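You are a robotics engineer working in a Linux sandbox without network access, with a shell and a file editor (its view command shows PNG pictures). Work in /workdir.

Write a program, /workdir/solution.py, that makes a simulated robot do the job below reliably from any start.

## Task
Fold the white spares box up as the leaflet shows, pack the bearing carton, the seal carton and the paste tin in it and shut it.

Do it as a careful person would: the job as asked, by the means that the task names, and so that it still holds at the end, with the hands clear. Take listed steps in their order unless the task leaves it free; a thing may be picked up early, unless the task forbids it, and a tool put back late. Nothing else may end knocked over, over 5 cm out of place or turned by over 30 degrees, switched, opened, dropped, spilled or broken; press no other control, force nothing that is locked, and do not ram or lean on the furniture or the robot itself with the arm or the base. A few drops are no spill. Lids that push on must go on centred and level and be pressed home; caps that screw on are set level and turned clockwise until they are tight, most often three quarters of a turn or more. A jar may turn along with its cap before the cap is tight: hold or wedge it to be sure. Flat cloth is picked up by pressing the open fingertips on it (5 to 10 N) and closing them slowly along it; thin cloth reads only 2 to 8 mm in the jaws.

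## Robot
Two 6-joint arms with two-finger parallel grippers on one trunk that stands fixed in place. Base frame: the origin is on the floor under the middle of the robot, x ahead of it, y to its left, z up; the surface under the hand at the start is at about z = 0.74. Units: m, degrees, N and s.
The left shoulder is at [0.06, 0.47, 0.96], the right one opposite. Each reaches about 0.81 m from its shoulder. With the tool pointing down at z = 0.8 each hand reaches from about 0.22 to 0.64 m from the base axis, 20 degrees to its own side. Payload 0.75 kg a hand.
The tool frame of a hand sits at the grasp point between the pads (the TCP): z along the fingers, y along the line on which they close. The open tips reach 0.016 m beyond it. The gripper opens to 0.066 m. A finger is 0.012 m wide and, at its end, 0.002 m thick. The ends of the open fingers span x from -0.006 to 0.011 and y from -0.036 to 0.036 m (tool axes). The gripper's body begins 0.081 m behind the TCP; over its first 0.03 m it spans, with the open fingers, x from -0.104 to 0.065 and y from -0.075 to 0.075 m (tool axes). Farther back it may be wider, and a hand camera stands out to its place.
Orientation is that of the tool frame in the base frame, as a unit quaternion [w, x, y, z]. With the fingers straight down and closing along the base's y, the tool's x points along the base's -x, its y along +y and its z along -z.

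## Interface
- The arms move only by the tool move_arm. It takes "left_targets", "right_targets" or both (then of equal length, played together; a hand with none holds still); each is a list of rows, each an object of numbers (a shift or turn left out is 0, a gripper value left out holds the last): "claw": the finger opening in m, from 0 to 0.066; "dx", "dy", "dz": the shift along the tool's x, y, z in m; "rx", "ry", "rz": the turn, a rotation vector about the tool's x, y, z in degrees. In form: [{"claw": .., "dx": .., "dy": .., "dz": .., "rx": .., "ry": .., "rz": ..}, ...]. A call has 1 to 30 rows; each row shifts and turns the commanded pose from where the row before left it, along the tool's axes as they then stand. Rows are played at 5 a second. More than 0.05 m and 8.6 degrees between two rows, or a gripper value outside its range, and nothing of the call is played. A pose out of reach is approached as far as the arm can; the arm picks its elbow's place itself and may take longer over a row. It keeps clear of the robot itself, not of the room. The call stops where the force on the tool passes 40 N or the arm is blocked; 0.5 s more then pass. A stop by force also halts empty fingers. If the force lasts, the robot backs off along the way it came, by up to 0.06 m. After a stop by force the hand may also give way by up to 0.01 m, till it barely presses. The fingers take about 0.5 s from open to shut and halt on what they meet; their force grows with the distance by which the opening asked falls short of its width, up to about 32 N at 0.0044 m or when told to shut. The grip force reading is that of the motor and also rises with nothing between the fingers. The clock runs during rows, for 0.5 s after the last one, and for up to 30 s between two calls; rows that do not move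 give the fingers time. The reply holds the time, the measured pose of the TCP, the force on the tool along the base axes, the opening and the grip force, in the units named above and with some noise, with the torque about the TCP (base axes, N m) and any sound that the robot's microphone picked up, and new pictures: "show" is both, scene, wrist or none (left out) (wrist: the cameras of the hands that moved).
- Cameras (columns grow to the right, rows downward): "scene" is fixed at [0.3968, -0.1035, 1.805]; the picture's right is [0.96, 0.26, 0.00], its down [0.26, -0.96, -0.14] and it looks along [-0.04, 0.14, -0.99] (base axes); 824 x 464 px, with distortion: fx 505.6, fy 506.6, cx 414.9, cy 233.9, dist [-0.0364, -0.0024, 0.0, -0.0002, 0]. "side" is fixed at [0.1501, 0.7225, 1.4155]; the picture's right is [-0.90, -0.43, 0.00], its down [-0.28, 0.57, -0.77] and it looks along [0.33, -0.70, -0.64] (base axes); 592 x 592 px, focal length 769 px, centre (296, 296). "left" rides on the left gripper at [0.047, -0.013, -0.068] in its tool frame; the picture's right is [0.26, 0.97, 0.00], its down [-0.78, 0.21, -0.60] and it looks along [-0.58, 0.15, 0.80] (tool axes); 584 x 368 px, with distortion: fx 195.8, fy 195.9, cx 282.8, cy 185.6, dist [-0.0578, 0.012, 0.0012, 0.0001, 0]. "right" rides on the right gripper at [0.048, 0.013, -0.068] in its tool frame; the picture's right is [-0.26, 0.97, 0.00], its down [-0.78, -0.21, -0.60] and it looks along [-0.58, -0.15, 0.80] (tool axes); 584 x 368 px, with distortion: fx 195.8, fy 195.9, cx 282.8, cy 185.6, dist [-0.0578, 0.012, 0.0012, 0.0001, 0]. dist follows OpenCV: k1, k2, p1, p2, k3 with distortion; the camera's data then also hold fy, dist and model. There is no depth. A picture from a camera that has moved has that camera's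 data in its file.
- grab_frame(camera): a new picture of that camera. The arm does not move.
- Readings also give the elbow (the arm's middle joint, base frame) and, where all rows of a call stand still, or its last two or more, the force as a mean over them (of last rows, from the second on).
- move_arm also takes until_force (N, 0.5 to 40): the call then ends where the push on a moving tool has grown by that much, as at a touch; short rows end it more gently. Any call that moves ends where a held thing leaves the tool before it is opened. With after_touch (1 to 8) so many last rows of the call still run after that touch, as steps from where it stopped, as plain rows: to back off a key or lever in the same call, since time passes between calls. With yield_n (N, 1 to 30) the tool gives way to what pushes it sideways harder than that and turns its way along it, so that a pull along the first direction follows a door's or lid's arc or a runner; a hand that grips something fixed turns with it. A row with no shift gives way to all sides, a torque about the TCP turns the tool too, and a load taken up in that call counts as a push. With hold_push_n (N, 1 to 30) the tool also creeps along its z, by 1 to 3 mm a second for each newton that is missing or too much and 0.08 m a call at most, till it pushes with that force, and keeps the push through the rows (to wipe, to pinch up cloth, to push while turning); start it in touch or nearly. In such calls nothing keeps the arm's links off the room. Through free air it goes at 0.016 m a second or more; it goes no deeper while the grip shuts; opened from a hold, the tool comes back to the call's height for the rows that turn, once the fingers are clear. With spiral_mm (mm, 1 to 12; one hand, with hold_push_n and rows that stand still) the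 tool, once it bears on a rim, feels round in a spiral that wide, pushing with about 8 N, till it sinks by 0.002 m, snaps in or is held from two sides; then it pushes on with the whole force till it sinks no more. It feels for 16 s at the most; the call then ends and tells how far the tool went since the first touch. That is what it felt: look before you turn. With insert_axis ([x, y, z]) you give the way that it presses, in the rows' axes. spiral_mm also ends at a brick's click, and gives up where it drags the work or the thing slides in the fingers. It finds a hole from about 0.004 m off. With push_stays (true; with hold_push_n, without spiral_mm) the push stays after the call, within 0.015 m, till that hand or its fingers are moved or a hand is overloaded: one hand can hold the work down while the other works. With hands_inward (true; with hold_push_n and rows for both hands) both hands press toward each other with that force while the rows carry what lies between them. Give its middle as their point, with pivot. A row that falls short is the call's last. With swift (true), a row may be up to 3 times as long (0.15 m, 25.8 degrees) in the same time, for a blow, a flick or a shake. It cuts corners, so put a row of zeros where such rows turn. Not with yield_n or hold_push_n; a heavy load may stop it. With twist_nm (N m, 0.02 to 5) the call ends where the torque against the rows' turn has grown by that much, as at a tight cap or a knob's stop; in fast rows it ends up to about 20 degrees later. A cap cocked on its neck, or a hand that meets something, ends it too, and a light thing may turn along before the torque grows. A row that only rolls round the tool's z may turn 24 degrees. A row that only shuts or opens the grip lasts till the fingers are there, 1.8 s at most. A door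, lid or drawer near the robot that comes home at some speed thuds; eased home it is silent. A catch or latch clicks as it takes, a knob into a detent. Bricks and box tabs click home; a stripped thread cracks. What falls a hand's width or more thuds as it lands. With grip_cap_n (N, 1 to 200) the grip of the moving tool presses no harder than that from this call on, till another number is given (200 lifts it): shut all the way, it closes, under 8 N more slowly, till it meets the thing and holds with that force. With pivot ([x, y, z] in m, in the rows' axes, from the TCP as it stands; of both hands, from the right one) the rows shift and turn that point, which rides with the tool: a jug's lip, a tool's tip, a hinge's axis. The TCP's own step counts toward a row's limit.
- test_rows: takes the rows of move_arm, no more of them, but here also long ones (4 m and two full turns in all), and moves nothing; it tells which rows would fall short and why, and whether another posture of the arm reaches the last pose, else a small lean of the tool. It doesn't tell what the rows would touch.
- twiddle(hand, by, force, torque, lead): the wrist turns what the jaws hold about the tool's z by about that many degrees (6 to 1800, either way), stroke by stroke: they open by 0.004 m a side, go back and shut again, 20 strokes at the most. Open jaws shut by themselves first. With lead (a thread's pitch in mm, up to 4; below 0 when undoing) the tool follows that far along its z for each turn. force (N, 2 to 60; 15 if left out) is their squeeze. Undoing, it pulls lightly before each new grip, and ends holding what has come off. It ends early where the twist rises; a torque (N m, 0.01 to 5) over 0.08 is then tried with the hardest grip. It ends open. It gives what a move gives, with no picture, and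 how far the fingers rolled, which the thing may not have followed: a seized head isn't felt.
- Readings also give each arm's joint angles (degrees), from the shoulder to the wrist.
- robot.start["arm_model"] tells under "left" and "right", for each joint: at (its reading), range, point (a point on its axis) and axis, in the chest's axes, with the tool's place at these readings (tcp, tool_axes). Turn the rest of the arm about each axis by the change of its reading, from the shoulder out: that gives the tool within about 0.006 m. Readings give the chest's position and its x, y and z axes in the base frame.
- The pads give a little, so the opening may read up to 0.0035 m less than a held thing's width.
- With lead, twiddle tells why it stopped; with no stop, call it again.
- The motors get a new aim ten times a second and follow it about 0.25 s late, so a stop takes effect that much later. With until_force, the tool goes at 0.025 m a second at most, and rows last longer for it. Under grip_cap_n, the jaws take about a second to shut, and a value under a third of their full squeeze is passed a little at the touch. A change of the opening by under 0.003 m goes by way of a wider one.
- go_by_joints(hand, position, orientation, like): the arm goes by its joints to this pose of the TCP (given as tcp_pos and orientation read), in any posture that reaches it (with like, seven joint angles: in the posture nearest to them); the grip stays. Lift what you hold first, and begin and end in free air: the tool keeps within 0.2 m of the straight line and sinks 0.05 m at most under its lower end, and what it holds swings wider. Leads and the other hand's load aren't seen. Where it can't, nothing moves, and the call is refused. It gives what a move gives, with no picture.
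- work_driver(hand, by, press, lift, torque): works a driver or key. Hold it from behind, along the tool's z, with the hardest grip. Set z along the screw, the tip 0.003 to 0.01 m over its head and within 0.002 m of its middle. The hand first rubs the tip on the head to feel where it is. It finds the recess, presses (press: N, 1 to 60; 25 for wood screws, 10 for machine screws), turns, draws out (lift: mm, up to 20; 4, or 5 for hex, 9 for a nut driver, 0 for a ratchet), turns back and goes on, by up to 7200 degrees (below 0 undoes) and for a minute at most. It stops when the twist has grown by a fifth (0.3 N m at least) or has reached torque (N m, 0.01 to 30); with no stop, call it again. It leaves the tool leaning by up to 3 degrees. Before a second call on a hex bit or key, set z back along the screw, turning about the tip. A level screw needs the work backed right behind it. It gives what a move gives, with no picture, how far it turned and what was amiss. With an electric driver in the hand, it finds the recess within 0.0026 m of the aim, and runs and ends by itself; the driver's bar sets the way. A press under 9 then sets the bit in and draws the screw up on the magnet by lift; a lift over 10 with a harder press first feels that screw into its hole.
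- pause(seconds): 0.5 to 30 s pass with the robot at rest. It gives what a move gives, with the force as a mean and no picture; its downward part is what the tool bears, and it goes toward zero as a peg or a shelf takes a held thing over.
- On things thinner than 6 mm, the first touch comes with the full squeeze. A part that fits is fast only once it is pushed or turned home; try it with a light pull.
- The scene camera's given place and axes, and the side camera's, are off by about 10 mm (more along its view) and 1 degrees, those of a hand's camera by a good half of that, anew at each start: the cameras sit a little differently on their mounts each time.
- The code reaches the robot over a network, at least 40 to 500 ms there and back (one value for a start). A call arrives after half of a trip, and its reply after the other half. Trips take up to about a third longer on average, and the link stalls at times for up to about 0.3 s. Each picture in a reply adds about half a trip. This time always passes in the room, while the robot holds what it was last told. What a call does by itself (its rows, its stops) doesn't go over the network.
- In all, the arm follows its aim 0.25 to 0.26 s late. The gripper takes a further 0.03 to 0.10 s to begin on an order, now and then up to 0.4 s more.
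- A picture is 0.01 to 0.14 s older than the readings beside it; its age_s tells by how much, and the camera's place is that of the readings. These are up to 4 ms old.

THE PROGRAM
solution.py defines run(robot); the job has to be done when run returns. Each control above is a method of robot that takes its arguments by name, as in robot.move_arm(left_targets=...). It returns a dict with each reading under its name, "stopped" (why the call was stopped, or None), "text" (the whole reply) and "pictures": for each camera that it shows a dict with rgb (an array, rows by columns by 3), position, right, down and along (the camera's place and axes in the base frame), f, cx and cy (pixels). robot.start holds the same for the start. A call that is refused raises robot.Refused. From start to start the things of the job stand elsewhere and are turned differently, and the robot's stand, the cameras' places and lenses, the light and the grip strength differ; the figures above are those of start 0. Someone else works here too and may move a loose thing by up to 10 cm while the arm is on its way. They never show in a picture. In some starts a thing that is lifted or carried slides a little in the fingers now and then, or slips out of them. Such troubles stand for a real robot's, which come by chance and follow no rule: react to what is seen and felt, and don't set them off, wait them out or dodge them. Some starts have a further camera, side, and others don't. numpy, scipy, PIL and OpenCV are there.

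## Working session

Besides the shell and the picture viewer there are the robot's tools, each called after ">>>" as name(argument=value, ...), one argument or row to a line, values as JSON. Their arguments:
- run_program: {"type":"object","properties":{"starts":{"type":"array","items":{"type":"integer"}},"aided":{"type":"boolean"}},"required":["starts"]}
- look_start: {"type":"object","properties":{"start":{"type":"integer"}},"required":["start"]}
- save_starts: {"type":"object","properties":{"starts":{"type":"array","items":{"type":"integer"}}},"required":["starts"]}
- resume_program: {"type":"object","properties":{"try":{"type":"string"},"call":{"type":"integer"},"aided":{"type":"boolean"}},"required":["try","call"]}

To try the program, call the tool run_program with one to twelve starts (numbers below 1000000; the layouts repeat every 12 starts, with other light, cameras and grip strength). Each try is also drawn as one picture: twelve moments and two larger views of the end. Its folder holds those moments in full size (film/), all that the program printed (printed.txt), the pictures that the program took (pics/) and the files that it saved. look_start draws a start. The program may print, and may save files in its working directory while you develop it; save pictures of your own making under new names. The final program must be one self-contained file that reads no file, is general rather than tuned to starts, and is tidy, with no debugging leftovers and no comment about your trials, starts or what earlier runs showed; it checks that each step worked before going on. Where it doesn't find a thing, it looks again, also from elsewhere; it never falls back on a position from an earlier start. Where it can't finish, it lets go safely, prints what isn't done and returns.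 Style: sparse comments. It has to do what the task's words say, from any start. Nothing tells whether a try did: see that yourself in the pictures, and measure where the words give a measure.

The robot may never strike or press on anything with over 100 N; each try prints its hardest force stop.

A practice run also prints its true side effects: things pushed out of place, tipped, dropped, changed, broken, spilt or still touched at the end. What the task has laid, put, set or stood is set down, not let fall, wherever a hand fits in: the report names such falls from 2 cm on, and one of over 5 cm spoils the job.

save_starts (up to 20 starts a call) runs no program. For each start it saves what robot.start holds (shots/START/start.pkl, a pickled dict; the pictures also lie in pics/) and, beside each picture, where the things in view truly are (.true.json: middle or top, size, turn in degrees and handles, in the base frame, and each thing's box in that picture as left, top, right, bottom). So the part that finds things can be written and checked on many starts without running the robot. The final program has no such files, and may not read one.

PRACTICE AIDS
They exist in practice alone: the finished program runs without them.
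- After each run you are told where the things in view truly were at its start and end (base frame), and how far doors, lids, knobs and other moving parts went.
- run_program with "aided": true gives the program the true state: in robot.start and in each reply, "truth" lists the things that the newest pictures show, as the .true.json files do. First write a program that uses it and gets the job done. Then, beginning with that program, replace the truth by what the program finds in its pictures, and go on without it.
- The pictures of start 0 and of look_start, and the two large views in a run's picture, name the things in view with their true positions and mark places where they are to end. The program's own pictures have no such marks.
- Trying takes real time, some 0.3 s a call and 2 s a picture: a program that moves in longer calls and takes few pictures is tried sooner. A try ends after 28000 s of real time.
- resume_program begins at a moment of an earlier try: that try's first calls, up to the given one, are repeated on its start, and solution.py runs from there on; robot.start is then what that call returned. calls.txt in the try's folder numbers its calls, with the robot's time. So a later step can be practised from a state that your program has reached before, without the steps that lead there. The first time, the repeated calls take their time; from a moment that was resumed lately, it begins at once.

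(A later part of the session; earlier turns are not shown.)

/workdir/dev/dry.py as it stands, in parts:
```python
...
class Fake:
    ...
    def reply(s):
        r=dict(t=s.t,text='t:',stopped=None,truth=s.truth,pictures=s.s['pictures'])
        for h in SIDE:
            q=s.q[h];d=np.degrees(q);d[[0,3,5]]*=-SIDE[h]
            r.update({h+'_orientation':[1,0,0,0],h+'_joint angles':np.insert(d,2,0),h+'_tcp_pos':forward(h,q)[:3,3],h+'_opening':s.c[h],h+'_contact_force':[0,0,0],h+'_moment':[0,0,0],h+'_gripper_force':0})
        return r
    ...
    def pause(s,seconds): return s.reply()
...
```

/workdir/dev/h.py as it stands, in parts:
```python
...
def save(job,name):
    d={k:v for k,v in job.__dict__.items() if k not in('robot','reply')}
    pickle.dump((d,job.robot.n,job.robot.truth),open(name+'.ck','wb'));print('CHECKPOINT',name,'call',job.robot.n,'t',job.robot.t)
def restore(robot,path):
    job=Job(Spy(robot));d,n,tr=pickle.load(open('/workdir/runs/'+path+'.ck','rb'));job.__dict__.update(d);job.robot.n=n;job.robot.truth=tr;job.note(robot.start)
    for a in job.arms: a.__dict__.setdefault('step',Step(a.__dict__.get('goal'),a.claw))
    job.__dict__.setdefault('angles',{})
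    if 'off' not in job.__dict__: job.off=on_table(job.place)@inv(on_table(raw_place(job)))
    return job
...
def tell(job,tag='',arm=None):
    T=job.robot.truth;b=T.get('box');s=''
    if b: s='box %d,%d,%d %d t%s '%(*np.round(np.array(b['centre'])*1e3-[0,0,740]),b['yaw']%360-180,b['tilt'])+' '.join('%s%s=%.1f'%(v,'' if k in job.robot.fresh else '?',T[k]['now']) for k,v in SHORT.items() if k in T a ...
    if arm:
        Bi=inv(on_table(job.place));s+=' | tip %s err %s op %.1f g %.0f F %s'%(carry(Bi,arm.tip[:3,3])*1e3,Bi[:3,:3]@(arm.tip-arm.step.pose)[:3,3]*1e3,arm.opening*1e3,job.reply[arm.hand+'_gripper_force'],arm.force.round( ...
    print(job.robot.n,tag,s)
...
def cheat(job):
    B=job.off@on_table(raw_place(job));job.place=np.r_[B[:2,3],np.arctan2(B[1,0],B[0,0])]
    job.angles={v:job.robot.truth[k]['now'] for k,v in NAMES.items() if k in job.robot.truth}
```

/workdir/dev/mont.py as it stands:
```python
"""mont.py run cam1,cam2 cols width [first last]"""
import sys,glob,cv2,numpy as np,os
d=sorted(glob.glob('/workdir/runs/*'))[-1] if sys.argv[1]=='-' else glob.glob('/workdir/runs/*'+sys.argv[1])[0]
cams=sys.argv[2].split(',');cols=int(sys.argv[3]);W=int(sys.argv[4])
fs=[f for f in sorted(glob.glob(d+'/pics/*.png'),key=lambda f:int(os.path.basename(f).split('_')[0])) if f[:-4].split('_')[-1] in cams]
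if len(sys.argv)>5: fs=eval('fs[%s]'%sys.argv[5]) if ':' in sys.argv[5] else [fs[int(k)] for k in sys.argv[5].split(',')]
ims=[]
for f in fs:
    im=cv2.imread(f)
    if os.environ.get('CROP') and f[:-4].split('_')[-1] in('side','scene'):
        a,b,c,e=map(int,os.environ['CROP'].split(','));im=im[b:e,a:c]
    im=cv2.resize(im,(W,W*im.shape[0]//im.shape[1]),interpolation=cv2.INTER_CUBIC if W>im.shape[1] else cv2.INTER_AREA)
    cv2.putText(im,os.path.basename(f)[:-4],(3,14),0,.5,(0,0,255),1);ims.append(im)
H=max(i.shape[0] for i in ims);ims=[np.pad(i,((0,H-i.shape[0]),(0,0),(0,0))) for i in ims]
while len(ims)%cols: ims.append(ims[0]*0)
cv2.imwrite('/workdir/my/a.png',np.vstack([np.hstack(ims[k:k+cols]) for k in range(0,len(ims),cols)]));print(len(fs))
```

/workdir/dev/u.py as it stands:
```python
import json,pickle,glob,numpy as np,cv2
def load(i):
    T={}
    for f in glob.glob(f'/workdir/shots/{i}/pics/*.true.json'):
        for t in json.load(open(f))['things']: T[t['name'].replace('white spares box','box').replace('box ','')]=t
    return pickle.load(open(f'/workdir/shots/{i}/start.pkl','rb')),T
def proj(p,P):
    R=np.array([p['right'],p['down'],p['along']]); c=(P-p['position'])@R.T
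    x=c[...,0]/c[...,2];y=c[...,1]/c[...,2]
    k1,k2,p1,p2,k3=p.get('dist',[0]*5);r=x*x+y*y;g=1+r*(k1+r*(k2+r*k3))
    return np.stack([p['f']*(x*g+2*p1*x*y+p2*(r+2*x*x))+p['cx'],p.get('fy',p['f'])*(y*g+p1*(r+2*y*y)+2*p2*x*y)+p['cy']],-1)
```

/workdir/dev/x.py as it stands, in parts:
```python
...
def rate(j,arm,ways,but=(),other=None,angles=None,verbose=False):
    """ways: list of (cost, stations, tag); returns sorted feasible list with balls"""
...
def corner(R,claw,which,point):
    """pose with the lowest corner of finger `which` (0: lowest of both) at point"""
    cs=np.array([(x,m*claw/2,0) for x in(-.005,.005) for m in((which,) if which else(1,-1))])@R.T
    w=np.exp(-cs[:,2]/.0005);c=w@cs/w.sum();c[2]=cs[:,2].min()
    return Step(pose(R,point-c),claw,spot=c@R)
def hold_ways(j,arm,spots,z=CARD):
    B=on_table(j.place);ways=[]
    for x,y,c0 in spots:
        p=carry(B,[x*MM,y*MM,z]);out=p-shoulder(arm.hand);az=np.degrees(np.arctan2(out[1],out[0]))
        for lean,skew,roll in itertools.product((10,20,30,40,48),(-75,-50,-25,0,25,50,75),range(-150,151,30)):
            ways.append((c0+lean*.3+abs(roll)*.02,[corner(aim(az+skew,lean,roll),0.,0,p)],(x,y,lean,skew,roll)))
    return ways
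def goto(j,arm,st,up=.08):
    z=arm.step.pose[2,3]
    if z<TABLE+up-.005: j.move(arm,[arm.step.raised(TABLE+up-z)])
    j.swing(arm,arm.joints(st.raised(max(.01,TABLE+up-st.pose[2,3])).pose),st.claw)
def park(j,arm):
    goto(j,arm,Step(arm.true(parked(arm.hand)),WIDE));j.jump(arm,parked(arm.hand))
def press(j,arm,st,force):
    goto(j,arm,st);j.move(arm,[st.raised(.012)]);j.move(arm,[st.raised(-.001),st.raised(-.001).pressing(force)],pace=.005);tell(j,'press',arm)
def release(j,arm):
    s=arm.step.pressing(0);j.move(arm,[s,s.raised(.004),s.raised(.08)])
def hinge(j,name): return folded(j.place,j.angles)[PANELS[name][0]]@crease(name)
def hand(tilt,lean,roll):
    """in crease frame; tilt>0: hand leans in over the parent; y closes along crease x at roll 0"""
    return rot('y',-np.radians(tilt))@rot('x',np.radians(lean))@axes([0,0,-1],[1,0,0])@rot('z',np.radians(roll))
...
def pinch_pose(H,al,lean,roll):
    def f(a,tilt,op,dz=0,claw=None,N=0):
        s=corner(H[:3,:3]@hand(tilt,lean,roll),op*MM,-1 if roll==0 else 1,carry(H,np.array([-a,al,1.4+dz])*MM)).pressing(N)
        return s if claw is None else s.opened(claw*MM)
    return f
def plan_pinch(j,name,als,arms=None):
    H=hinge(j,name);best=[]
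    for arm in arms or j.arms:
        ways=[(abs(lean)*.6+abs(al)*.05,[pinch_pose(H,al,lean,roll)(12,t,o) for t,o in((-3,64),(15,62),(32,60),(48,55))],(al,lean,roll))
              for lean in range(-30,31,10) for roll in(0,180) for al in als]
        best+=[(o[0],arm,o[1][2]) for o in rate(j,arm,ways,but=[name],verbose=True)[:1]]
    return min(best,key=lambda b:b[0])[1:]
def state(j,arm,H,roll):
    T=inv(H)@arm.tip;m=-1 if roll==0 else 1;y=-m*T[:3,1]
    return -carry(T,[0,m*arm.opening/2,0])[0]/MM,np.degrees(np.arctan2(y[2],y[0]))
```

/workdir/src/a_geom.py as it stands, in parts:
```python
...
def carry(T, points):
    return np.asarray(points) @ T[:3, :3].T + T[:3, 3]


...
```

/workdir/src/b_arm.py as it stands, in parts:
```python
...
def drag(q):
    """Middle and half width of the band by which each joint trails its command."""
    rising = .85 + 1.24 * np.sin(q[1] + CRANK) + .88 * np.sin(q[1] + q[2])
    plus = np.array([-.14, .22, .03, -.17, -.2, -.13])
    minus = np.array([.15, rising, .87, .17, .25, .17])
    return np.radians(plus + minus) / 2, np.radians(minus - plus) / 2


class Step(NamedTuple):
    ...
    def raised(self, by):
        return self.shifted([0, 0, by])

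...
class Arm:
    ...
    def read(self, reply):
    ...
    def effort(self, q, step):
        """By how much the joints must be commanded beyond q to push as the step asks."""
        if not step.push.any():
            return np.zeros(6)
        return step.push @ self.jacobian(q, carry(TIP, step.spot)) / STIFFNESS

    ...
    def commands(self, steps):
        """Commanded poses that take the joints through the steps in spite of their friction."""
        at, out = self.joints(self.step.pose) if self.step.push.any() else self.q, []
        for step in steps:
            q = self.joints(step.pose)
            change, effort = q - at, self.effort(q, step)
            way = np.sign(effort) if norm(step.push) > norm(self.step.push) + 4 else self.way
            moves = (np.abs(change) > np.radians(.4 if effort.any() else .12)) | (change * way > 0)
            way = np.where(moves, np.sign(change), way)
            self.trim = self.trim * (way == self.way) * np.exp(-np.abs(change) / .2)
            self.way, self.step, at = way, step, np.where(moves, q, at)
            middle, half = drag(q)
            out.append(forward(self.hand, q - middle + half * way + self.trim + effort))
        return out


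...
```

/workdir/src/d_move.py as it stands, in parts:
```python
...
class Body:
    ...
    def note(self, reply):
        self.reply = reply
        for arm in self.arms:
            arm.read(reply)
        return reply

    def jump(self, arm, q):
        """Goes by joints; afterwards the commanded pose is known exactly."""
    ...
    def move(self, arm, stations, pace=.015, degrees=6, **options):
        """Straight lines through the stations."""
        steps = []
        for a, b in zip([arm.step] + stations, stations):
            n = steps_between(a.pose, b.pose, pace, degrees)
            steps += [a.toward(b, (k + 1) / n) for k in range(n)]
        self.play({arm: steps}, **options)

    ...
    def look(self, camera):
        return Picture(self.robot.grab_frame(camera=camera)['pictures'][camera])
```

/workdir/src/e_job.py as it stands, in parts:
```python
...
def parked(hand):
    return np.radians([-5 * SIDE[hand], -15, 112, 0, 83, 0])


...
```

```bash
cd /workdir && dev/l | sed 's/tip \[[^]]*\]//'; python3 dev/mont.py - side 4 450
```

```text
== /workdir/runs/016_start4
rate left 70 ik 4 free 4 (60, -20, 0) cost 21 gap 23 [-39.  61.  51. -19.  59.  44.] [-55.  49.  86.  85.  34. -44.]
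rate right 70 ik 0 free 0
68 press a=3.5 t=-2.7 box 407,-38,1 12 t0  |  err [-0.2  0.5  0.4] op 55.9 g 0 F [ 15. -11.  22.]
69 close a=3.2 t=-2.6 box 407,-37,2 12 t0  |  err [0.6 0.9 0.2] op 53.8 g 8 F [ 6. -4. 20.]
70 t4 53.5 4 a=-4.2 t=4.3 box 406,-38,1 13 t0 Sf=7.0 |  err [2.1 3.  0.3] op 45.5 g 9 F [ 16. -11.   7.]
71 t15 53.2 16 a=-9.2 t=14.3 box 410,-35,2 12 t0  |  err [-7.4  4.7 -5.8] op 3.9 g 0 F [ 5. -7.  7.]
73 up a=-0.5 t=-0.1 box 405,-38,2 13 t0  |  err [ 1.   0.2 -1. ] op 17.9 g 0 F [ 14. -12.  -4.]
76 press a=1.6 t=-2.7 box 405,-37,2 13 t0  |  err [0.8 2.2 0.4] op 55.9 g 0 F [ 8. -7. 19.]
77 close a=2.0 t=-2.6 box 405,-37,2 13 t0  |  err [0.7 2.  0. ] op 52.4 g 8 F [12. -9. 22.]
78 t4 53.5 4 a=-3.0 t=4.0 box 405,-37,1 13 t0 Sf=7.3 |  err [2.2 3.2 0.3] op 46.9 g 10 F [ 15. -12.   7.]
79 t15 53.2 16 a=-5.7 t=14.5 box 408,-35,2 13 t0  |  err [-7.2  4.5 -4.8] op 13.3 g 0 F [ 6. -7.  7.]
81 up a=-2.9 t=-0.1 box 401,-40,2 14 t0  |  err [ 0.7 -0.5 -1.4] op 27.8 g 0 F [ 15. -12.  -4.]
84 press a=2.5 t=-2.6 box 401,-40,2 14 t0  |  err [0.6 0.8 0.1] op 56.8 g 0 F [10. -8. 22.]
85 close a=2.7 t=-2.7 box 402,-40,2 14 t0  |  err [0.5 1.  0.1] op 53.1 g 8 F [ 6. -4. 23.]
86 t4 53.5 4 a=-4.4 t=4.1 box 400,-40,2 15 t0 Sf=7.2 |  err [2.  2.7 0.6] op 45.5 g 10 F [ 15. -11.   7.]
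87 t15 53.2 16 a=-9.6 t=14.4 box 405,-37,2 14 t0  |  err [-7.6  4.7 -6.4] op 0.0 g 0 F [ 5. -7.  9.]
89 up a=1.1 t=0.1 box 400,-40,2 15 t0  |  err [-0.3 -0.1 -1.9] op 14.0 g 0 F [ 13. -12.  -4.]
92 press a=1.4 t=-2.8 box 400,-40,2 15 t0  |  err [1.2 0.5 0.2] op 55.9 g 0 F [ 6. -6. 22.]
93 close a=0.7 t=-2.4 box 400,-39,2 15 t0  |  err [1.9 1.  0.2] op 51.7 g 6 F [ 14. -10.  20.]
94 t4 53.5 4 a=-4.4 t=4.2 box 400,-39,2 16 t0 Sf=7.4 |  err [2.9 2.4 0.6] op 45.3 g 10 F [ 15. -10.   8.]
95 t15 53.2 16 a=-8.8 t=14.3 box 405,-35,2 15 t0  |  err [-7.4  5.6 -6.5] op 0.0 g 16 F [ 4. -5.  8.]
97 up a=-0.8 t=-0.1 box 398,-40,2 16 t0  |  err [ 1.3 -0.1 -1.6] op 14.0 g 0 F [ 13. -10.  -4.]
rate left 70 ik 11 free 2 (30, 30, 180) cost 59 gap 3 [-65.  51.  74.  -5.  28.   9.] [-48.  66.  51. -62.  68.  38.]
rate right 70 ik 24 free 24 (60, -10, 180) cost 15 gap 27 [ 50.  31. 110.  12.  32. 117.] [ 39.  62.  57.  28. 103. 116.]
105 press a=1.9 t=-2.7 box 398,-40,1 16 t0  |  err [-0.8 -0.1  1. ] op 55.2 g 0 F [ 4.  5. 17.]
106 close a=2.3 t=-2.6 box 395,-41,1 16 t0  |  err [-2.8 -0.4  0.8] op 52.0 g 8 F [-2. -0. 19.]
107 t4 53.5 4 a=1.5 t=4.1 box 395,-41,1 16 t0 Sn=7.1 |  err [-3.2 -0.3  0.4] op 50.6 g 12 F [-8. -8. 21.]
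108 t15 53.2 16 a=1.4 t=15.3 box 396,-41,1 16 t0 Sn=18.5 |  err [-2.9 -0.3  0.3] op 50.1 g 11 F [-11. -10.  22.]
109 t30 52.5 31 a=-1.2 t=30.0 box 399,-39,1 15 t0 Sn=32.3 |  err [-1.7  1.7  0.2] op 47.4 g 13 F [-12.  -9.  17.]
110 t40 52.0 42 a=-0.5 t=39.7 box 400,-39,1 15 t0 Sn=41.8 |  err [-0.3  2.2  0.1] op 47.1 g 12 F [-12.  -9.  15.]
111 t48 51.6 50 a=0.2 t=47.4 box 401,-39,1 15 t0 Sn=49.4 |  err [0.1 3.  0.1] op 46.9 g 12 F [-14.  -9.  15.]
113 up a=3.8 t=0.1 box 400,-41,1 15 t0 Sn=20.7 |  err [1.9 0.8 0.2] op 61.0 g 0 F [ 8.  6. -4.]
116 press a=14.2 t=-0.2 box 400,-41,1 15 t0 Sn=20.7 |  err [ 0.7 -0.6  0.3] op 64.6 g 2 F [ 4.  6. 14.]
117 close a=14.5 t=0.2 box 399,-41,1 15 t0 Sn=21.0 |  err [-0.1 -0.5  0.4] op 60.3 g 6 F [-5. -6. 16.]
118 t4 59.2 24 a=14.5 t=4.2 box 399,-41,1 15 t0 Sn=26.3 |  err [-0.1 -0.7  0.7] op 59.8 g 6 F [-5. -5. 17.]
119 t15 57.5 38 a=14.5 t=14.9 box 399,-41,1 15 t0 Sn=40.3 |  err [-0.1 -0.8  0.7] op 58.0 g 6 F [-7. -9. 18.]
120 t30 54.4 57 a=14.9 t=29.7 box 399,-41,1 15 t0 Sn=59.6 |  err [ 0.5 -0.4  0.8] op 54.1 g 6 F [ -9. -10.  19.]
121 t40 52.0 69 a=15.2 t=39.5 box 400,-41,1 15 t0 Sn=72.2 |  err [1.  0.2 0.7] op 51.1 g 6 F [-13. -12.  22.]
122 t48 49.8 79 a=15.0 t=47.5 box 400,-40,1 15 t0 Sn=82.0 |  err [1.7 0.9 0.7] op 48.3 g 6 F [-11. -10.  21.]
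124 up a=13.9 t=0.0 box 401,-40,1 15 t0 Sn=40.5 |  err [1.3 1.3 0.2] op 62.1 g 0 F [ 7.  7. -3.]
127 press a=17.0 t=-0.1 box 401,-40,1 15 t0 Sn=40.5 |  err [0.7 0.3 0.4] op 58.9 g 1 F [ 5.  5. 13.]
128 close a=16.5 t=-0.1 box 400,-41,1 15 t0 Sn=46.4 |  err [ 1.3 -0.2  0.4] op 48.8 g 4 F [-1. -2. 14.]
129 t4 51.6 45 a=15.0 t=3.7 box 400,-41,1 15 t0 Sn=56.3 |  err [ 2.1 -0.2  0.1] op 42.8 g 3 F [-1. -1. 12.]
130 t15 48.0 60 a=9.5 t=14.7 box 400,-41,1 15 t0 Sn=76.3 |  err [ 0.9 -0.6 -1.4] op 29.7 g 3 F [-6. -5. 11.]
131 t30 41.9 82 a=10.1 t=29.7 box 400,-41,1 15 t0 Sn=93.5 |  err [-1.1 -0.4 -3. ] op 26.9 g 0 F [-12.  -9.  17.]
132 t40 37.2 96 a=10.3 t=39.5 box 402,-39,1 15 t0 Sn=103.0 |  err [-0.9  1.2 -2.7] op 25.8 g 0 F [-14. -11.  18.]
133 t48 33.2 107 a=10.6 t=47.5 box 403,-38,1 15 t0 Sn=110.7 |  err [-0.6  2.3 -2. ] op 25.1 g 0 F [-16. -12.  21.]
135 up a=3.9 t=0.0 box 413,-37,2 15 t0 Sn=56.9 |  err [ 1.1  0.7 -0.2] op 39.1 g 0 F [ 7.  8. -3.]
138 press a=16.7 t=-0.0 box 413,-37,1 15 t0 Sn=56.9 |  err [ 0.2 -0.1  0.4] op 48.8 g 1 F [ 2.  2. 14.]
139 close a=17.0 t=-0.1 box 412,-38,1 15 t0 Sn=65.0 |  err [ 2.  -0.7  0.3] op 35.0 g 3 F [-1. -1. 12.]
140 t4 39.4 62 a=16.7 t=3.6 box 411,-38,1 15 t0 Sn=75.4 |  err [ 2.4 -0.9 -0. ] op 29.2 g 2 F [-2. -4. 10.]
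141 t15 33.2 80 a=16.9 t=14.6 box 411,-38,1 15 t0 Sn=87.9 |  err [ 0.2 -1.  -0.4] op 27.4 g 0 F [-7. -7. 16.]
142 t30 20.4 108 a=17.5 t=29.7 box 411,-38,1 15 t0 Sn=103.1 |  err [-0.8 -0.5  0. ] op 25.3 g 0 F [-13. -11.  20.]
143 t40 17.9 119 a=17.6 t=39.5 box 412,-37,1 15 t0 Sn=111.6 |  err [ 0.3  0.3 -0.1] op 24.8 g 0 F [-15. -13.  22.]
144 t48 16.2 127 a=18.2 t=46.4 box 412,-37,1 15 t0 Sn=116.8 |  err [ 0.8  1.  -0.3] op 24.8 g 0 F [-14. -12.  21.]
146 up a=7.9 t=-0.6 box 420,-35,2 15 t0 Sn=63.2 |  err [-1.9  0.9  0.6] op 38.9 g 0 F [ 7.  8. -3.]
CHECKPOINT sides call 149 t 230.9
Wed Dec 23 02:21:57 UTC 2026
8
```

```bash
cd /workdir
python3 - <<'E'
s=open('src/b_arm.py').read()
s=s.replace("""            middle, half = drag(q)
            out.append""","""            middle, half = drag(q)
            if effort[1] * way[1] < 0:
                half[1] *= -.4
            out.append""")
open('src/b_arm.py','w').write(s)
s=open('dev/x.py').read()
s+='''
LEN={'side':50.5,'wing':41.9,'tuck':42.5,'inne':48.3,'fron':105.8}
ALS={'side':(-60,-30,0,30,60),'wing-':(-10,15,40),'wing+':(10,-15,-40),'tuck':(-45,0,45),'inner':(-15,0,15),'front':(-15,0,15)}
def als(name): return ALS.get(name) or ALS[name[:4]]
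def other(j,arm): return j.left if arm is j.right else j.right
def lift(j,name,arms=None,top=48):
    j.look('scene');cheat(j);L=LEN[name[:4]]
    arm,(al,lean,roll)=plan_pinch(j,name,als(name),arms)
    def T(tag):
        cheat(j);tell(j,tag+' a=%.1f t=%.1f'%state(j,arm,hinge(j,name),roll),arm)
    f=pinch_pose(hinge(j,name),al,lean,roll);a=4;op=a+L+3;t0=-2.9
    goto(j,arm,f(a,t0,op));j.look(arm.hand)
    j.move(arm,[f(a,t0,op,12)]);j.move(arm,[f(a,t0,op,-1),f(a,t0,op,-1,N=16)],pace=.005)
    j.move(arm,[f(a,t0,a+L,-1,0,16)]*5,grip_cap_n=8);T('close')
    for ts in ((4,),(15,),(30,40,top)):
        j.move(arm,[f(a,t,a+L-3,-1,0,np.interp(t,[15,35],[16,8])) for t in ts],degrees=3,grip_cap_n=11);T('t%d'%ts[-1])
    o=L+13
    j.move(arm,[f(a,top-20,o,-1,N=6),f(a,top-20,o,4),f(a,0,o,45)],grip_cap_n=200);T('up')
    return arm
def stroke_steps(H,L,rest,top,al,tilt,lean,roll,bite=2.5):
    t=np.radians(rest);h=min(L*np.sin(t)-1.4*np.cos(t)-2.5,18);R=H[:3,:3]@hand(tilt,lean,roll);w=1 if roll==0 else -1
    back=h*np.tan(np.radians(tilt-5))
    at=lambda u,z,c=22:corner(R,c*MM,w,carry(H,np.array([u,al,z])*MM))
    def edge(th,r):
        t=np.radians(th);return r*np.cos(t)+1.4*np.sin(t)+back,r*np.sin(t)-1.4*np.cos(t)-h
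    u,z=edge(rest,L);out=[at(u+6,z+h+10,66),at(u+6,z,66),at(u-bite,z,66)]
    out+=[at(*edge(th,L-bite),66) for th in np.linspace(rest+10,min(top,90),6)]
    r=L-bite-h
    if top>90: out+=[at(r*np.cos(t)+1.4*np.sin(t),r*np.sin(t)-1.4*np.cos(t),np.interp(t,[2,2.6],[40,12])) for t in np.radians(np.linspace(100,top,6))]
    return out
def pair(j,ways_of,spots,but,arms=None):
    best=[]
    for arm in arms or j.arms:
        hw=hold_ways(j,other(j,arm),spots)
        for w in rate(j,arm,ways_of,but=but,verbose=True)[:3]:
            o=rate(j,other(j,arm),hw,other=w[2][::2])
            if o: best.append((w[0]+o[0][0],arm,w[1][2],o[0][1][1][0],o[0][1][2]))
    b=min(best,key=lambda b:b[0]);print('pair',b[1].hand,b[2],b[4]);return b[1:4]
def stroke(j,name,top,spots,arms=None,dwell=0):
    j.look('scene');cheat(j);L=LEN[name[:4]];rest=j.angles[name]
    ways=[(abs(tilt)+abs(lean)*.6+abs(al)*.05,stroke_steps(hinge(j,name),L,rest,top,al,tilt,lean,roll),(al,tilt,lean,roll)) for al in als(name) for tilt in(0,-10,-20) for lean in range(-30,31,10) for roll in(0,180)]
    arm,tag,hs=pair(j,ways,spots,[name,'front ear'+name[-1],'back ear'+name[-1]],arms);o=other(j,arm)
    press(j,o,hs,14);cheat(j);st=stroke_steps(hinge(j,name),L,rest,top,*tag)
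    goto(j,arm,st[0]);j.look(arm.hand);j.move(arm,st[:1])
    for part in (st[1:3],st[3:6],st[6:9],st[9:12],st[12:14],st[14:]):
        if part: j.move(arm,part,pace=.005);tell(j,'stroke',arm)
    j.look('side')
    if dwell: j.note(j.robot.pause(seconds=dwell));tell(j,'dwell',arm)
    j.move(arm,st[:5:-1]+[st[6].raised(.04)],pace=.01);tell(j,'back',arm)
    park(j,arm);release(j,o);park(j,o)
'''
open('dev/x.py','w').write(s)
E
cat > solution.py <<'E'
import sys; sys.path.insert(0,'/workdir/dev')
from x import *
def run(robot):
    j=restore(robot,'005_start4/cal')
    for h in j.arms: j.jump(h,parked(h.hand))
    for name in ('side+','side-'):
        park(j,lift(j,name))
    save(j,'lifted')
    for name,m in (('side-',1),('side+',-1)):
        if j.angles[name]<10: j.robot.truth[{'side-':'right side','side+':'left side'}[name]]['now']=20
        stroke(j,name,165,[(m*x,y,0) for x in(0,45) for y in(-60,0,60)],dwell=20*(m<0))
    save(j,'sides')
E
time N=30 python3 dev/dry.py | grep -v tip; rm -f *.ck
```

```text
CHECKPOINT lifted call 90 t 32.99999999999993
rate left 210 ik 71 free 41 (-30, 0, 0, 180) cost 4 gap 18 [-63.  54.  57.  -1.  72.  11.] [-58.  60.  48.  -1.  75.  17.]
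rate right 210 ik 178 free 121 (0, 0, 0, 0) cost 0 gap 23 [ 59.  39.  87.   0.  55. -40.] [ 54.  48.  73.   0.  60. -45.]
pair right (0, 0, 0, 180) (45, 60, 40, -50, -30)
rate left 210 ik 20 free 20 (60, 0, -20, 0) cost 15 gap 54 [-39.  56.  54. -16.  58.  43.] [-44.  50.  70. -17.  47.  40.]
rate right 210 ik 11 free 11 (-60, 0, 20, 0) cost 23 gap 15 [ 34.  61.  46.  20.  68. 108.] [ 36.  50.  71.  23.  53. 104.]
pair left (60, 0, -20, 0) (-45, -60, 10, -75, 0)
CHECKPOINT sides call 133 t 87.4000000000007

real	0m14.557s
user	0m14.423s
sys	0m0.176s
```

>>> resume_program(
  try="005_start4",
  call=62,
  aided=true,
)

```text
start 4: the program ran to its end; ended at 270 s after 70 calls; force stops 0; side effects: none; picture: runs/017_start4/film.png
truly, at the start (base frame, m): white spares box middle [0.407, -0.038, 0.741], turned -168.0 degrees; bearing carton middle [0.426, 0.224, 0.749], turned -112.0 degrees; white spares box inside top [0.408, -0.04, 0.743], turned -168.0 degrees; seal carton middle [0.584, 0.336, 0.749], turned 152.0 degrees; paste tin middle [0.33, 0.27, 0.749], turned -89.0 degrees; white spares box right side middle [0.297, -0.061, 0.741], turned to 0.0 degrees (shut 90.0, open 0.0); white spares box right front ear middle [0.276, 0.044, 0.741], turned to -0.0 degrees (shut 90.0, open 0.0); white spares box front wall middle [0.385, 0.067, 0.741], turned to -0.0 degrees (shut 90.0, open 0.0); white spares box right back ear middle [0.319, -0.165, 0.741], turned to 0.0 degrees (shut 90.0, open 0.0); white spares box wall top middle [0.379, 0.095, 0.741], turned to -0.0 degrees (shut 90.0, open 0.0); white spares box inner wall middle [0.374, 0.123, 0.741], turned to -0.0 degrees (shut 90.0, open 0.0); white spares box back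 wall middle [0.429, -0.143, 0.741], turned to -0.0 degrees (shut 90.0, open 0.0); white spares box left side middle [0.517, -0.015, 0.741], turned to 0.0 degrees (shut 90.0, open 0.0); white spares box left front ear middle [0.495, 0.09, 0.741], turned to -0.0 degrees (shut 90.0, open 0.0); white spares box right lid wing middle [0.351, -0.267, 0.741], turned to 0.0 degrees (shut 90.0, open 0.0); white spares box left back ear middle [0.539, -0.119, 0.741], turned to 0.0 degrees (shut 90.0, open 0.0)
truly, at the end (base frame, m): white spares box middle [0.423, -0.032, 0.741], turned -171.0 degrees; bearing carton middle [0.426, 0.224, 0.749], turned -112.0 degrees; white spares box inside top [0.423, -0.034, 0.743], turned -171.0 degrees; seal carton middle [0.584, 0.336, 0.749], turned 152.0 degrees; paste tin middle [0.33, 0.27, 0.749], turned -89.0 degrees; push cap middle [0.4, -0.555, 0.746], turned -90.0 degrees; bumper roller middle [0.355, -0.63, 0.749], turned -90.0 degrees; white spares box lid flap middle [0.47, -0.335, 0.742], turned to -0.0 degrees (shut 90.0, open 0.0); push cap middle [0.49, -0.555, 0.746], turned -90.0 degrees; white spares box right lid wing middle [0.355, -0.258, 0.742], turned to 0.6 degrees (shut 90.0, open 0.0); axle nut middle [0.445, -0.615, 0.747], turned -90.0 degrees; white spares box lid middle [0.455, -0.239, 0.742], turned to -0.1 degrees (shut 90.0, open 0.0); axle spacer middle [0.355, -0.705, 0.744], turned -90.0 degrees; sealed bearing middle [0.445, -0.69, 0.744], turned -90.0 degrees; white spares box right back ear middle [0.343, -0.152, 0.765], turned to -10.6 degrees (shut 90.0, open 0.0); drive wheel middle [0.56, -0.65, 0.761], turned -90.0 degrees
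truly, parts that move: white spares box right side turns from 90 (shut) to 0 (open) degrees: 0 at the start, 0 to 145.8 on the way, 77.6 at the end; white spares box right front ear turns from 90 (shut) to 0 (open) degrees: -0 at the start, -23.6 to -0 on the way, -10.6 at the end; white spares box front wall turns from 90 (shut) to 0 (open) degrees: -0 at the start, -0 to 0.4 on the way, 0.1 at the end; white spares box right back ear turns from 90 (shut) to 0 (open) degrees: 0 at the start, -23.6 to 0.4 on the way, -10.6 at the end; white spares box wall top turns from 90 (shut) to 0 (open) degrees: -0 at the start, -0 to -0 on the way, -0 at the end; white spares box inner wall turns from 90 (shut) to 0 (open) degrees: -0 at the start, -0 to -0 on the way, -0 at the end; white spares box back wall turns from 90 (shut) to 0 (open) degrees: -0 at the start, -0 to 0.2 on the way, 0.1 at the end; white spares box left side turns from 90 (shut) to 0 (open) degrees: 0 at the start, 0 to 7.4 on the way, 0.2 at the end
```

```bash
cd /workdir && sed -i 's#cat $d/log.txt;#sed "s/tip \\[[^]]*\\]//" $d/log.txt;#' dev/l; dev/l | grep -v ^rate; python3 dev/mont.py - side 2 600
```

```text
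== /workdir/runs/017_start4
70 close a=3.7 t=-2.5 box 408,-37,2 12 t0  |  err [1.4 1.  0.3] op 55.2 g 7 F [10. -8. 21.]
71 t4 a=4.7 t=4.1 box 408,-37,1 12 t0 Sf=7.4 |  err [2.3 1.7 0.1] op 54.7 g 9 F [ 15. -11.  15.]
72 t15 a=4.2 t=14.5 box 411,-36,2 12 t0  |  err [-9.   1.2 -3.5] op 22.1 g 0 F [ 1. -3. 20.]
73 t48 a=7.2 t=46.5 box 419,-31,2 10 t0  |  err [ -4.1   5.3 -15.2] op 0.0 g 0 F [ 2. -2.  2.]
74 up a=16.2 t=-0.0 box 417,-32,1 11 t0  |  err [-0.2  0.3 -1.2] op 63.5 g 0 F [-15.  11.   1.]
83 close a=3.2 t=-2.5 box 415,-34,1 11 t0  |  err [-2.5 -0.5  0.6] op 53.1 g 8 F [ 3.  4. 17.]
84 t4 a=2.5 t=4.7 box 415,-33,1 11 t0 Sn=7.6 |  err [-4.2 -0.8  0.8] op 51.7 g 10 F [-10.  -9.  21.]
85 t15 a=2.5 t=15.4 box 415,-33,1 11 t0 Sn=18.9 |  err [-3.7 -0.9  1. ] op 51.3 g 11 F [-10.  -9.  22.]
86 t48 a=-4.0 t=47.6 box 416,-33,1 10 t0 Sn=15.9 |  err [-0.  -1.4 -8.7] op 19.1 g 0 F [-9. -6.  5.]
87 up a=0.8 t=0.1 box 423,-31,1 9 t0 Sn=12.6 |  err [1.1 0.8 0.8] op 63.5 g 0 F [ 7.  6. -5.]
CHECKPOINT lifted call 90 t 155.1
pair left (-60, 0, 0, 0) (45, -60, 20, 75, 30)
94 press box 423,-31,1 9 t0 Sn=12.6 |  err [-0.1 -0.6 -0.1] op 0.0 g 16 F [ 2.  2. 20.]
98 stroke box 423,-31,1 9 t0 Sn=12.7 |  err [-4.1 -0.5 -1.2] op 64.2 g 1 F [-11.  13.   4.]
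99 stroke box 424,-31,1 9 t0 Sn=40.4 |  err [-8.3  0.4 -5.5] op 64.4 g 2 F [-6.  0. -8.]
100 stroke box 424,-31,1 9 t0 Sn=83.1 |  err [-6.6 -1.8 -0.3] op 64.2 g 2 F [-12.  14.   3.]
101 stroke box 424,-31,1 9 t0 Sn=118.4 |  err [-3.1 -2.7  1.6] op 31.5 g 1 F [-7.  8.  4.]
102 stroke box 424,-31,1 9 t0 Sn=138.8 Efn=-6.9 Ebn=-6.9 |  err [-2.7 -3.   7. ] op 13.1 g 2 F [-13.  14.  11.]
103 stroke box 424,-31,1 9 t0 Sn=145.1 Efn=-21.3 Ebn=-21.3 |  err [-3.2 -3.6 12. ] op 13.6 g 3 F [-14.  17.  17.]
105 back box 424,-31,1 9 t0 Sn=77.7 Efn=-10.6 Ebn=-10.6 |  err [ 0.7  0.8 -1.3] op 65.8 g 0 F [-1.  2. -5.]
pair left (60, 0, -30, 180) (-45, -60, 10, 50, 0)
114 press box 424,-31,1 9 t0 Sn=77.7 Efn=-10.6 Ebn=-10.6 |  err [0.9 0.5 0.5] op 0.0 g 16 F [ 8.  7. 19.]
118 stroke box 424,-31,1 9 t0 Sn=77.7 Efn?=-10.6 Ebn=-10.6 |  err [ 0.9  0.9 -2.2] op 65.5 g 0 F [14. -9. -5.]
119 stroke box 424,-31,1 9 t0 Sn=77.7 Efn?=-10.6 Ebn=-10.6 |  err [ 1.1  0.5 -2.1] op 65.8 g 0 F [14. -9. -6.]
120 stroke box 424,-31,1 9 t0 Sn=77.7 Efn=-10.6 Ebn=-10.6 |  err [ 1.1  0.7 -2.3] op 65.8 g 0 F [12. -9. -6.]
121 stroke box 424,-31,1 9 t0 Sn=77.7 Efn=-10.6 Ebn=-10.6 |  err [ 0.5  0.6 -1.9] op 30.6 g 0 F [ 13. -10.  -5.]
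122 stroke box 424,-31,1 9 t0 Sn=77.7 Efn=-10.6 Ebn=-10.6 |  err [ 0.4  0.8 -0.6] op 11.7 g 0 F [ 2. -2.  4.]
123 stroke box 424,-31,1 9 t0 Sn=77.7 Efn=-10.6 Ebn=-10.6 |  err [ 1.   1.  -0.6] op 11.7 g 0 F [ 3. -2.  2.]
125 dwell box 423,-32,1 9 t0 Sn=77.6 Efn=-10.6 Ebn=-10.6 |  err [-1.6  2.  -5.5] op 11.7 g 0 F [-2.  1.  3.]
126 back box 423,-32,1 9 t0 Sn=77.6 Efn?=-10.6 Ebn=-10.6 |  err [-0.   1.7 -3. ] op 66.0 g 0 F [-3.  1. -5.]
CHECKPOINT sides call 132 t 269.7
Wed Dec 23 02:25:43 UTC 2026
2
```

View /workdir/my/a.png

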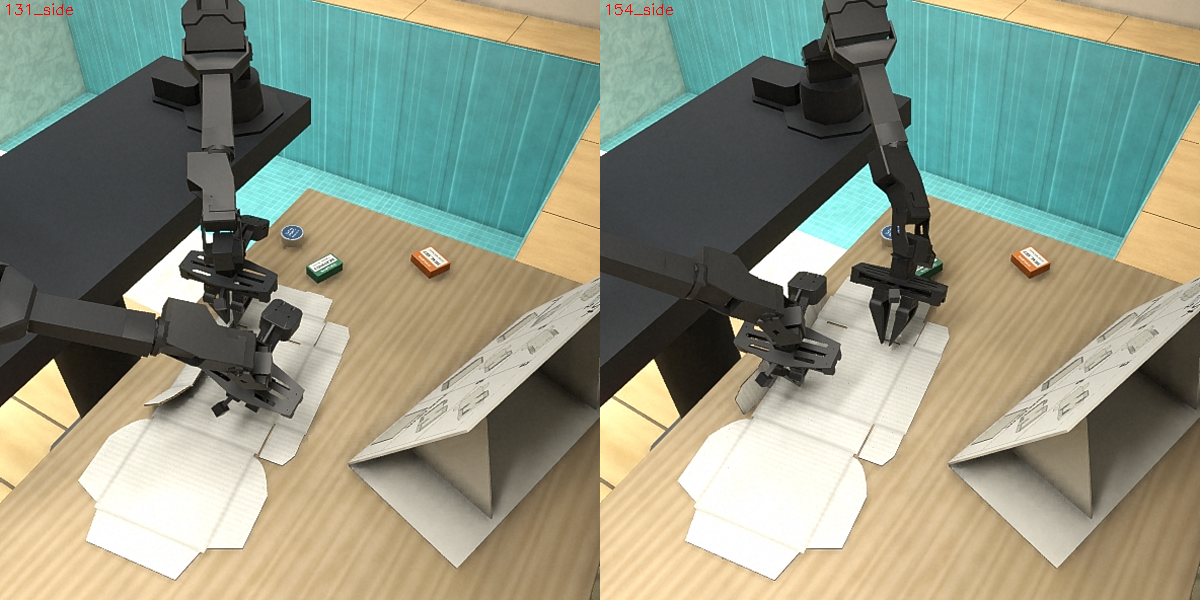

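```bash
cd /workdir && cat > solution.py <<'E'
import sys; sys.path.insert(0,'/workdir/dev')
from x import *
def run(robot):
    j=restore(robot,'005_start4/cal')
    for h in j.arms: j.jump(h,parked(h.hand))
    arm=j.left
    for name,al,lean,roll,cap in [('side+',60,-20,0,c) for c in (6,11,16)]+[('side-',-60,l,180,c) for l,c in ((0,4),(0,7),(0,11),(20,7),(20,11))]:
        j.look('scene');cheat(j);L=LEN[name[:4]]
        f=pinch_pose(hinge(j,name),al,lean,roll);a=4;op=a+L+3;t0=-2.9
        goto(j,arm,f(a,t0,op),.04)
        j.move(arm,[f(a,t0,op,12)]);j.move(arm,[f(a,t0,op,-1),f(a,t0,op,-1,N=16)],pace=.005)
        j.move(arm,[f(a,t0,a+L,-1,0,16)]*6,grip_cap_n=min(8,cap));print(name,lean,'cap',cap)
        for t in (-2.9,0,2,4,6,8,10,12,14):
            j.move(arm,[f(a,t,a+L-1,-1,0,16)],degrees=3,grip_cap_n=cap);cheat(j);A,tt=state(j,arm,hinge(j,name),roll);th=j.angles[name]
            print('   t %.1f th %.1f h %.1f a %.1f pen %.1f g %.0f Fz %.0f'%(tt,th,L*np.sin(np.radians(th-tt))-A*np.sin(np.radians(tt))-1.4,A,A+L-arm.opening/MM,j.reply['left_gripper_force'],arm.force[2]))
            if th<t-1: break
        j.move(arm,[f(a,0,62,-1,N=6)]*3+[f(a,0,62,4),f(a,0,62,30)],grip_cap_n=200)
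E
```

```text
(no output)
```

>>> resume_program(
  try="005_start4",
  call=62,
  aided=true,
)

```text
start 4: the program ran to its end; ended at 249 s after 126 calls; force stops 0; side effects: none; picture: runs/018_start4/film.png
truly, at the start (base frame, m): white spares box middle [0.407, -0.038, 0.741], turned -168.0 degrees; bearing carton middle [0.426, 0.224, 0.749], turned -112.0 degrees; white spares box inside top [0.408, -0.04, 0.743], turned -168.0 degrees; seal carton middle [0.584, 0.336, 0.749], turned 152.0 degrees; paste tin middle [0.33, 0.27, 0.749], turned -89.0 degrees; white spares box right side middle [0.297, -0.061, 0.741], turned to 0.0 degrees (shut 90.0, open 0.0); white spares box right front ear middle [0.276, 0.044, 0.741], turned to -0.0 degrees (shut 90.0, open 0.0); white spares box front wall middle [0.385, 0.067, 0.741], turned to -0.0 degrees (shut 90.0, open 0.0); white spares box right back ear middle [0.319, -0.165, 0.741], turned to 0.0 degrees (shut 90.0, open 0.0); white spares box wall top middle [0.379, 0.095, 0.741], turned to -0.0 degrees (shut 90.0, open 0.0); white spares box inner wall middle [0.374, 0.123, 0.741], turned to -0.0 degrees (shut 90.0, open 0.0); white spares box back wall middle [0.429, -0.143, 0.741], turned to -0.0 degrees (shut 90.0, open 0.0); white spares box left side middle [0.517, -0.015, 0.741], turned to 0.0 degrees (shut 90.0, open 0.0); white spares box left front ear middle [0.495, 0.09, 0.741], turned to -0.0 degrees (shut 90.0, open 0.0); white spares box right lid wing middle [0.351, -0.267, 0.741], turned to 0.0 degrees (shut 90.0, open 0.0); white spares box left back ear middle [0.539, -0.119, 0.741], turned to 0.0 degrees (shut 90.0, open 0.0)
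truly, at the end (base frame, m): white spares box middle [0.404, -0.038, 0.742], turned -167.0 degrees; bearing carton middle [0.426, 0.224, 0.749], turned -112.0 degrees; white spares box inside top [0.405, -0.04, 0.743], turned -167.0 degrees; seal carton middle [0.584, 0.336, 0.749], turned 152.0 degrees; paste tin middle [0.33, 0.27, 0.749], turned -89.0 degrees; white spares box right front ear middle [0.271, 0.041, 0.744], turned to 0.1 degrees (shut 90.0, open 0.0); white spares box right side middle [0.295, -0.064, 0.744], turned to 5.6 degrees (shut 90.0, open 0.0); white spares box front wall middle [0.379, 0.067, 0.742], turned to 0.2 degrees (shut 90.0, open 0.0); white spares box wall top middle [0.373, 0.095, 0.742], turned to -0.0 degrees (shut 90.0, open 0.0); white spares box inner wall middle [0.366, 0.122, 0.742], turned to -0.0 degrees (shut 90.0, open 0.0); white spares box right back ear middle [0.32, -0.168, 0.744], turned to 0.1 degrees (shut 90.0, open 0.0); white spares box back wall middle [0.429, -0.142, 0.742], turned to -0.0 degrees (shut 90.0, open 0.0); white spares box left front ear middle [0.488, 0.093, 0.743], turned to 0.0 degrees (shut 90.0, open 0.0); white spares box left side middle [0.513, -0.012, 0.743], turned to 2.5 degrees (shut 90.0, open 0.0); white spares box right lid wing middle [0.354, -0.268, 0.742], turned to 0.1 degrees (shut 90.0, open 0.0); white spares box left back ear middle [0.538, -0.116, 0.743], turned to -0.0 degrees (shut 90.0, open 0.0)
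truly, parts that move: white spares box right side turns from 90 (shut) to 0 (open) degrees: 0 at the start, 0 to 21.9 on the way, 5.6 at the end; white spares box right front ear turns from 90 (shut) to 0 (open) degrees: -0 at the start, -0 to 0.1 on the way, 0.1 at the end; white spares box front wall turns from 90 (shut) to 0 (open) degrees: -0 at the start, -0 to 0.2 on the way, 0.2 at the end; white spares box right back ear turns from 90 (shut) to 0 (open) degrees: 0 at the start, 0 to 0.1 on the way, 0.1 at the end; white spares box wall top turns from 90 (shut) to 0 (open) degrees: -0 at the start, -0 to -0 on the way, -0 at the end; white spares box inner wall turns from 90 (shut) to 0 (open) degrees: -0 at the start, -0 to -0 on the way, -0 at the end; white spares box back wall turns from 90 (shut) to 0 (open) degrees: -0 at the start, -0 to -0 on the way, -0 at the end; white spares box left side turns from 90 (shut) to 0 (open) degrees: 0 at the start, 0 to 18.1 on the way, 2.5 at the end
```

```bash
cd /workdir && dev/l
```

```text
== /workdir/runs/018_start4
side+ -20 cap 6
   t -2.5 th 0.0 h 1.0 a 4.9 pen -0.5 g 4 Fz 21
   t 0.4 th 3.2 h 1.0 a 4.8 pen -0.4 g 4 Fz 17
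   t 2.1 th 5.1 h 1.1 a 5.0 pen -0.2 g 4 Fz 17
   t 4.0 th 7.2 h 1.0 a 4.9 pen -0.0 g 4 Fz 16
   t 5.9 th 9.2 h 1.0 a 5.0 pen 0.1 g 4 Fz 17
   t 8.1 th 11.6 h 1.0 a 5.1 pen 0.4 g 6 Fz 16
   t 9.9 th 13.6 h 1.0 a 5.2 pen 0.5 g 6 Fz 16
   t 11.8 th 13.7 h -0.8 a 5.2 pen 0.3 g 6 Fz 17
   t 13.3 th 0.1 h -14.2 a 5.3 pen 26.6 g 0 Fz 19
side+ -20 cap 11
   t -2.4 th 0.2 h 1.1 a 3.6 pen -0.2 g 10 Fz 21
   t -0.0 th 2.9 h 1.2 a 3.8 pen 0.2 g 10 Fz 18
   t 2.2 th 5.2 h 1.1 a 3.9 pen 0.3 g 10 Fz 16
   t 4.2 th 7.5 h 1.2 a 4.1 pen 0.5 g 10 Fz 18
   t 6.0 th 9.3 h 1.1 a 3.7 pen 0.4 g 9 Fz 16
   t 8.1 th 11.6 h 1.2 a 3.9 pen 0.6 g 9 Fz 16
   t 10.0 th 13.6 h 1.1 a 3.9 pen 0.8 g 10 Fz 17
   t 11.9 th 15.6 h 1.1 a 4.0 pen 0.9 g 10 Fz 16
   t 13.7 th 17.6 h 1.1 a 3.9 pen 1.0 g 10 Fz 17
side+ -20 cap 16
   t -2.6 th 1.7 h 2.5 a 2.3 pen -0.1 g 13 Fz 20
   t 0.3 th 4.7 h 2.5 a 2.6 pen 0.4 g 14 Fz 17
   t 2.3 th 6.8 h 2.5 a 1.2 pen 0.4 g 11 Fz 16
   t 4.1 th 8.4 h 2.4 a -1.1 pen 0.4 g 14 Fz 16
   t 5.9 th 10.0 h 2.3 a -1.0 pen 0.5 g 14 Fz 16
   t 8.1 th 12.3 h 2.4 a -1.1 pen 0.6 g 15 Fz 15
   t 10.0 th 14.1 h 2.4 a -1.0 pen 0.7 g 14 Fz 15
   t 12.0 th 16.1 h 2.5 a -1.0 pen 0.7 g 14 Fz 16
   t 13.8 th 18.1 h 2.6 a -0.8 pen 1.2 g 14 Fz 15
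side- 0 cap 4
   t -3.0 th 0.1 h 1.5 a 4.3 pen 0.1 g 5 Fz 22
   t -0.1 th 3.2 h 1.6 a 4.2 pen 0.0 g 5 Fz 18
   t 1.8 th 5.4 h 1.7 a 4.4 pen 0.4 g 4 Fz 17
   t 3.8 th 7.5 h 1.6 a 4.5 pen 0.5 g 4 Fz 18
   t 5.7 th 9.3 h 1.3 a 4.3 pen 0.3 g 4 Fz 19
   t 7.7 th 0.0 h -8.8 a 4.5 pen 12.0 g 0 Fz 17
side- 0 cap 7
   t -2.9 th 0.1 h 1.4 a 4.0 pen 0.2 g 6 Fz 22
   t -0.1 th 3.2 h 1.5 a 3.9 pen 0.1 g 6 Fz 19
   t 1.7 th 5.1 h 1.5 a 3.8 pen 0.2 g 5 Fz 18
   t 3.6 th 7.2 h 1.5 a 4.1 pen 0.5 g 5 Fz 18
   t 5.8 th 9.5 h 1.5 a 3.8 pen 0.5 g 6 Fz 18
   t 7.9 th 11.8 h 1.5 a 3.8 pen 0.5 g 6 Fz 18
   t 9.7 th 13.7 h 1.5 a 3.8 pen 0.5 g 6 Fz 19
   t 11.7 th 15.3 h 1.0 a 3.7 pen 0.6 g 6 Fz 19
   t 13.7 th 0.1 h -14.2 a 4.0 pen 20.0 g 0 Fz 16
side- 0 cap 11
   t -3.1 th 0.2 h 1.7 a 4.3 pen 0.5 g 10 Fz 21
   t -0.4 th 3.2 h 1.8 a 4.3 pen 0.5 g 11 Fz 18
   t 2.0 th 5.7 h 1.8 a 4.3 pen 0.5 g 10 Fz 18
   t 3.7 th 7.6 h 1.8 a 4.3 pen 0.7 g 10 Fz 17
   t 5.7 th 9.7 h 1.7 a 4.2 pen 0.6 g 10 Fz 19
   t 7.7 th 11.9 h 1.7 a 4.3 pen 1.0 g 9 Fz 19
   t 9.7 th 14.0 h 1.7 a 4.3 pen 1.0 g 11 Fz 20
   t 11.6 th 16.0 h 1.7 a 3.9 pen 0.8 g 10 Fz 19
   t 13.7 th 18.3 h 1.7 a 4.2 pen 1.1 g 9 Fz 19
side- 20 cap 7
   t -2.9 th 3.5 h 4.5 a 5.3 pen 0.8 g 6 Fz 19
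   t -0.2 th 6.5 h 4.5 a 5.4 pen 0.9 g 5 Fz 17
   t 2.2 th 9.2 h 4.5 a 5.2 pen 1.0 g 6 Fz 18
   t 4.0 th 11.0 h 4.4 a 5.3 pen 1.3 g 6 Fz 18
   t 6.0 th 13.3 h 4.4 a 5.6 pen 1.6 g 6 Fz 18
   t 7.9 th 15.2 h 4.3 a 5.5 pen 1.5 g 6 Fz 18
   t 10.0 th 17.6 h 4.3 a 5.3 pen 1.5 g 6 Fz 20
   t 11.9 th 19.6 h 4.2 a 5.8 pen 2.0 g 6 Fz 19
   t 13.8 th 21.6 h 4.2 a 5.4 pen 1.8 g 6 Fz 20
side- 20 cap 11
   t -2.9 th 4.8 h 5.6 a 4.0 pen 1.1 g 10 Fz 18
   t -0.0 th 8.0 h 5.7 a 2.7 pen 1.0 g 10 Fz 16
   t 2.2 th 10.3 h 5.6 a 2.9 pen 1.2 g 9 Fz 17
   t 4.0 th 12.2 h 5.6 a 2.6 pen 1.1 g 10 Fz 16
   t 6.2 th 14.1 h 5.5 a 0.1 pen 1.1 g 10 Fz 19
   t 8.0 th 15.8 h 5.5 a 0.1 pen 1.1 g 10 Fz 18
   t 10.0 th 17.8 h 5.4 a 0.4 pen 1.7 g 10 Fz 18
   t 12.1 th 19.9 h 5.4 a 0.1 pen 1.4 g 10 Fz 19
   t 14.1 th 21.9 h 5.4 a 0.2 pen 1.7 g 10 Fz 20
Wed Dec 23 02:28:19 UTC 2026
```

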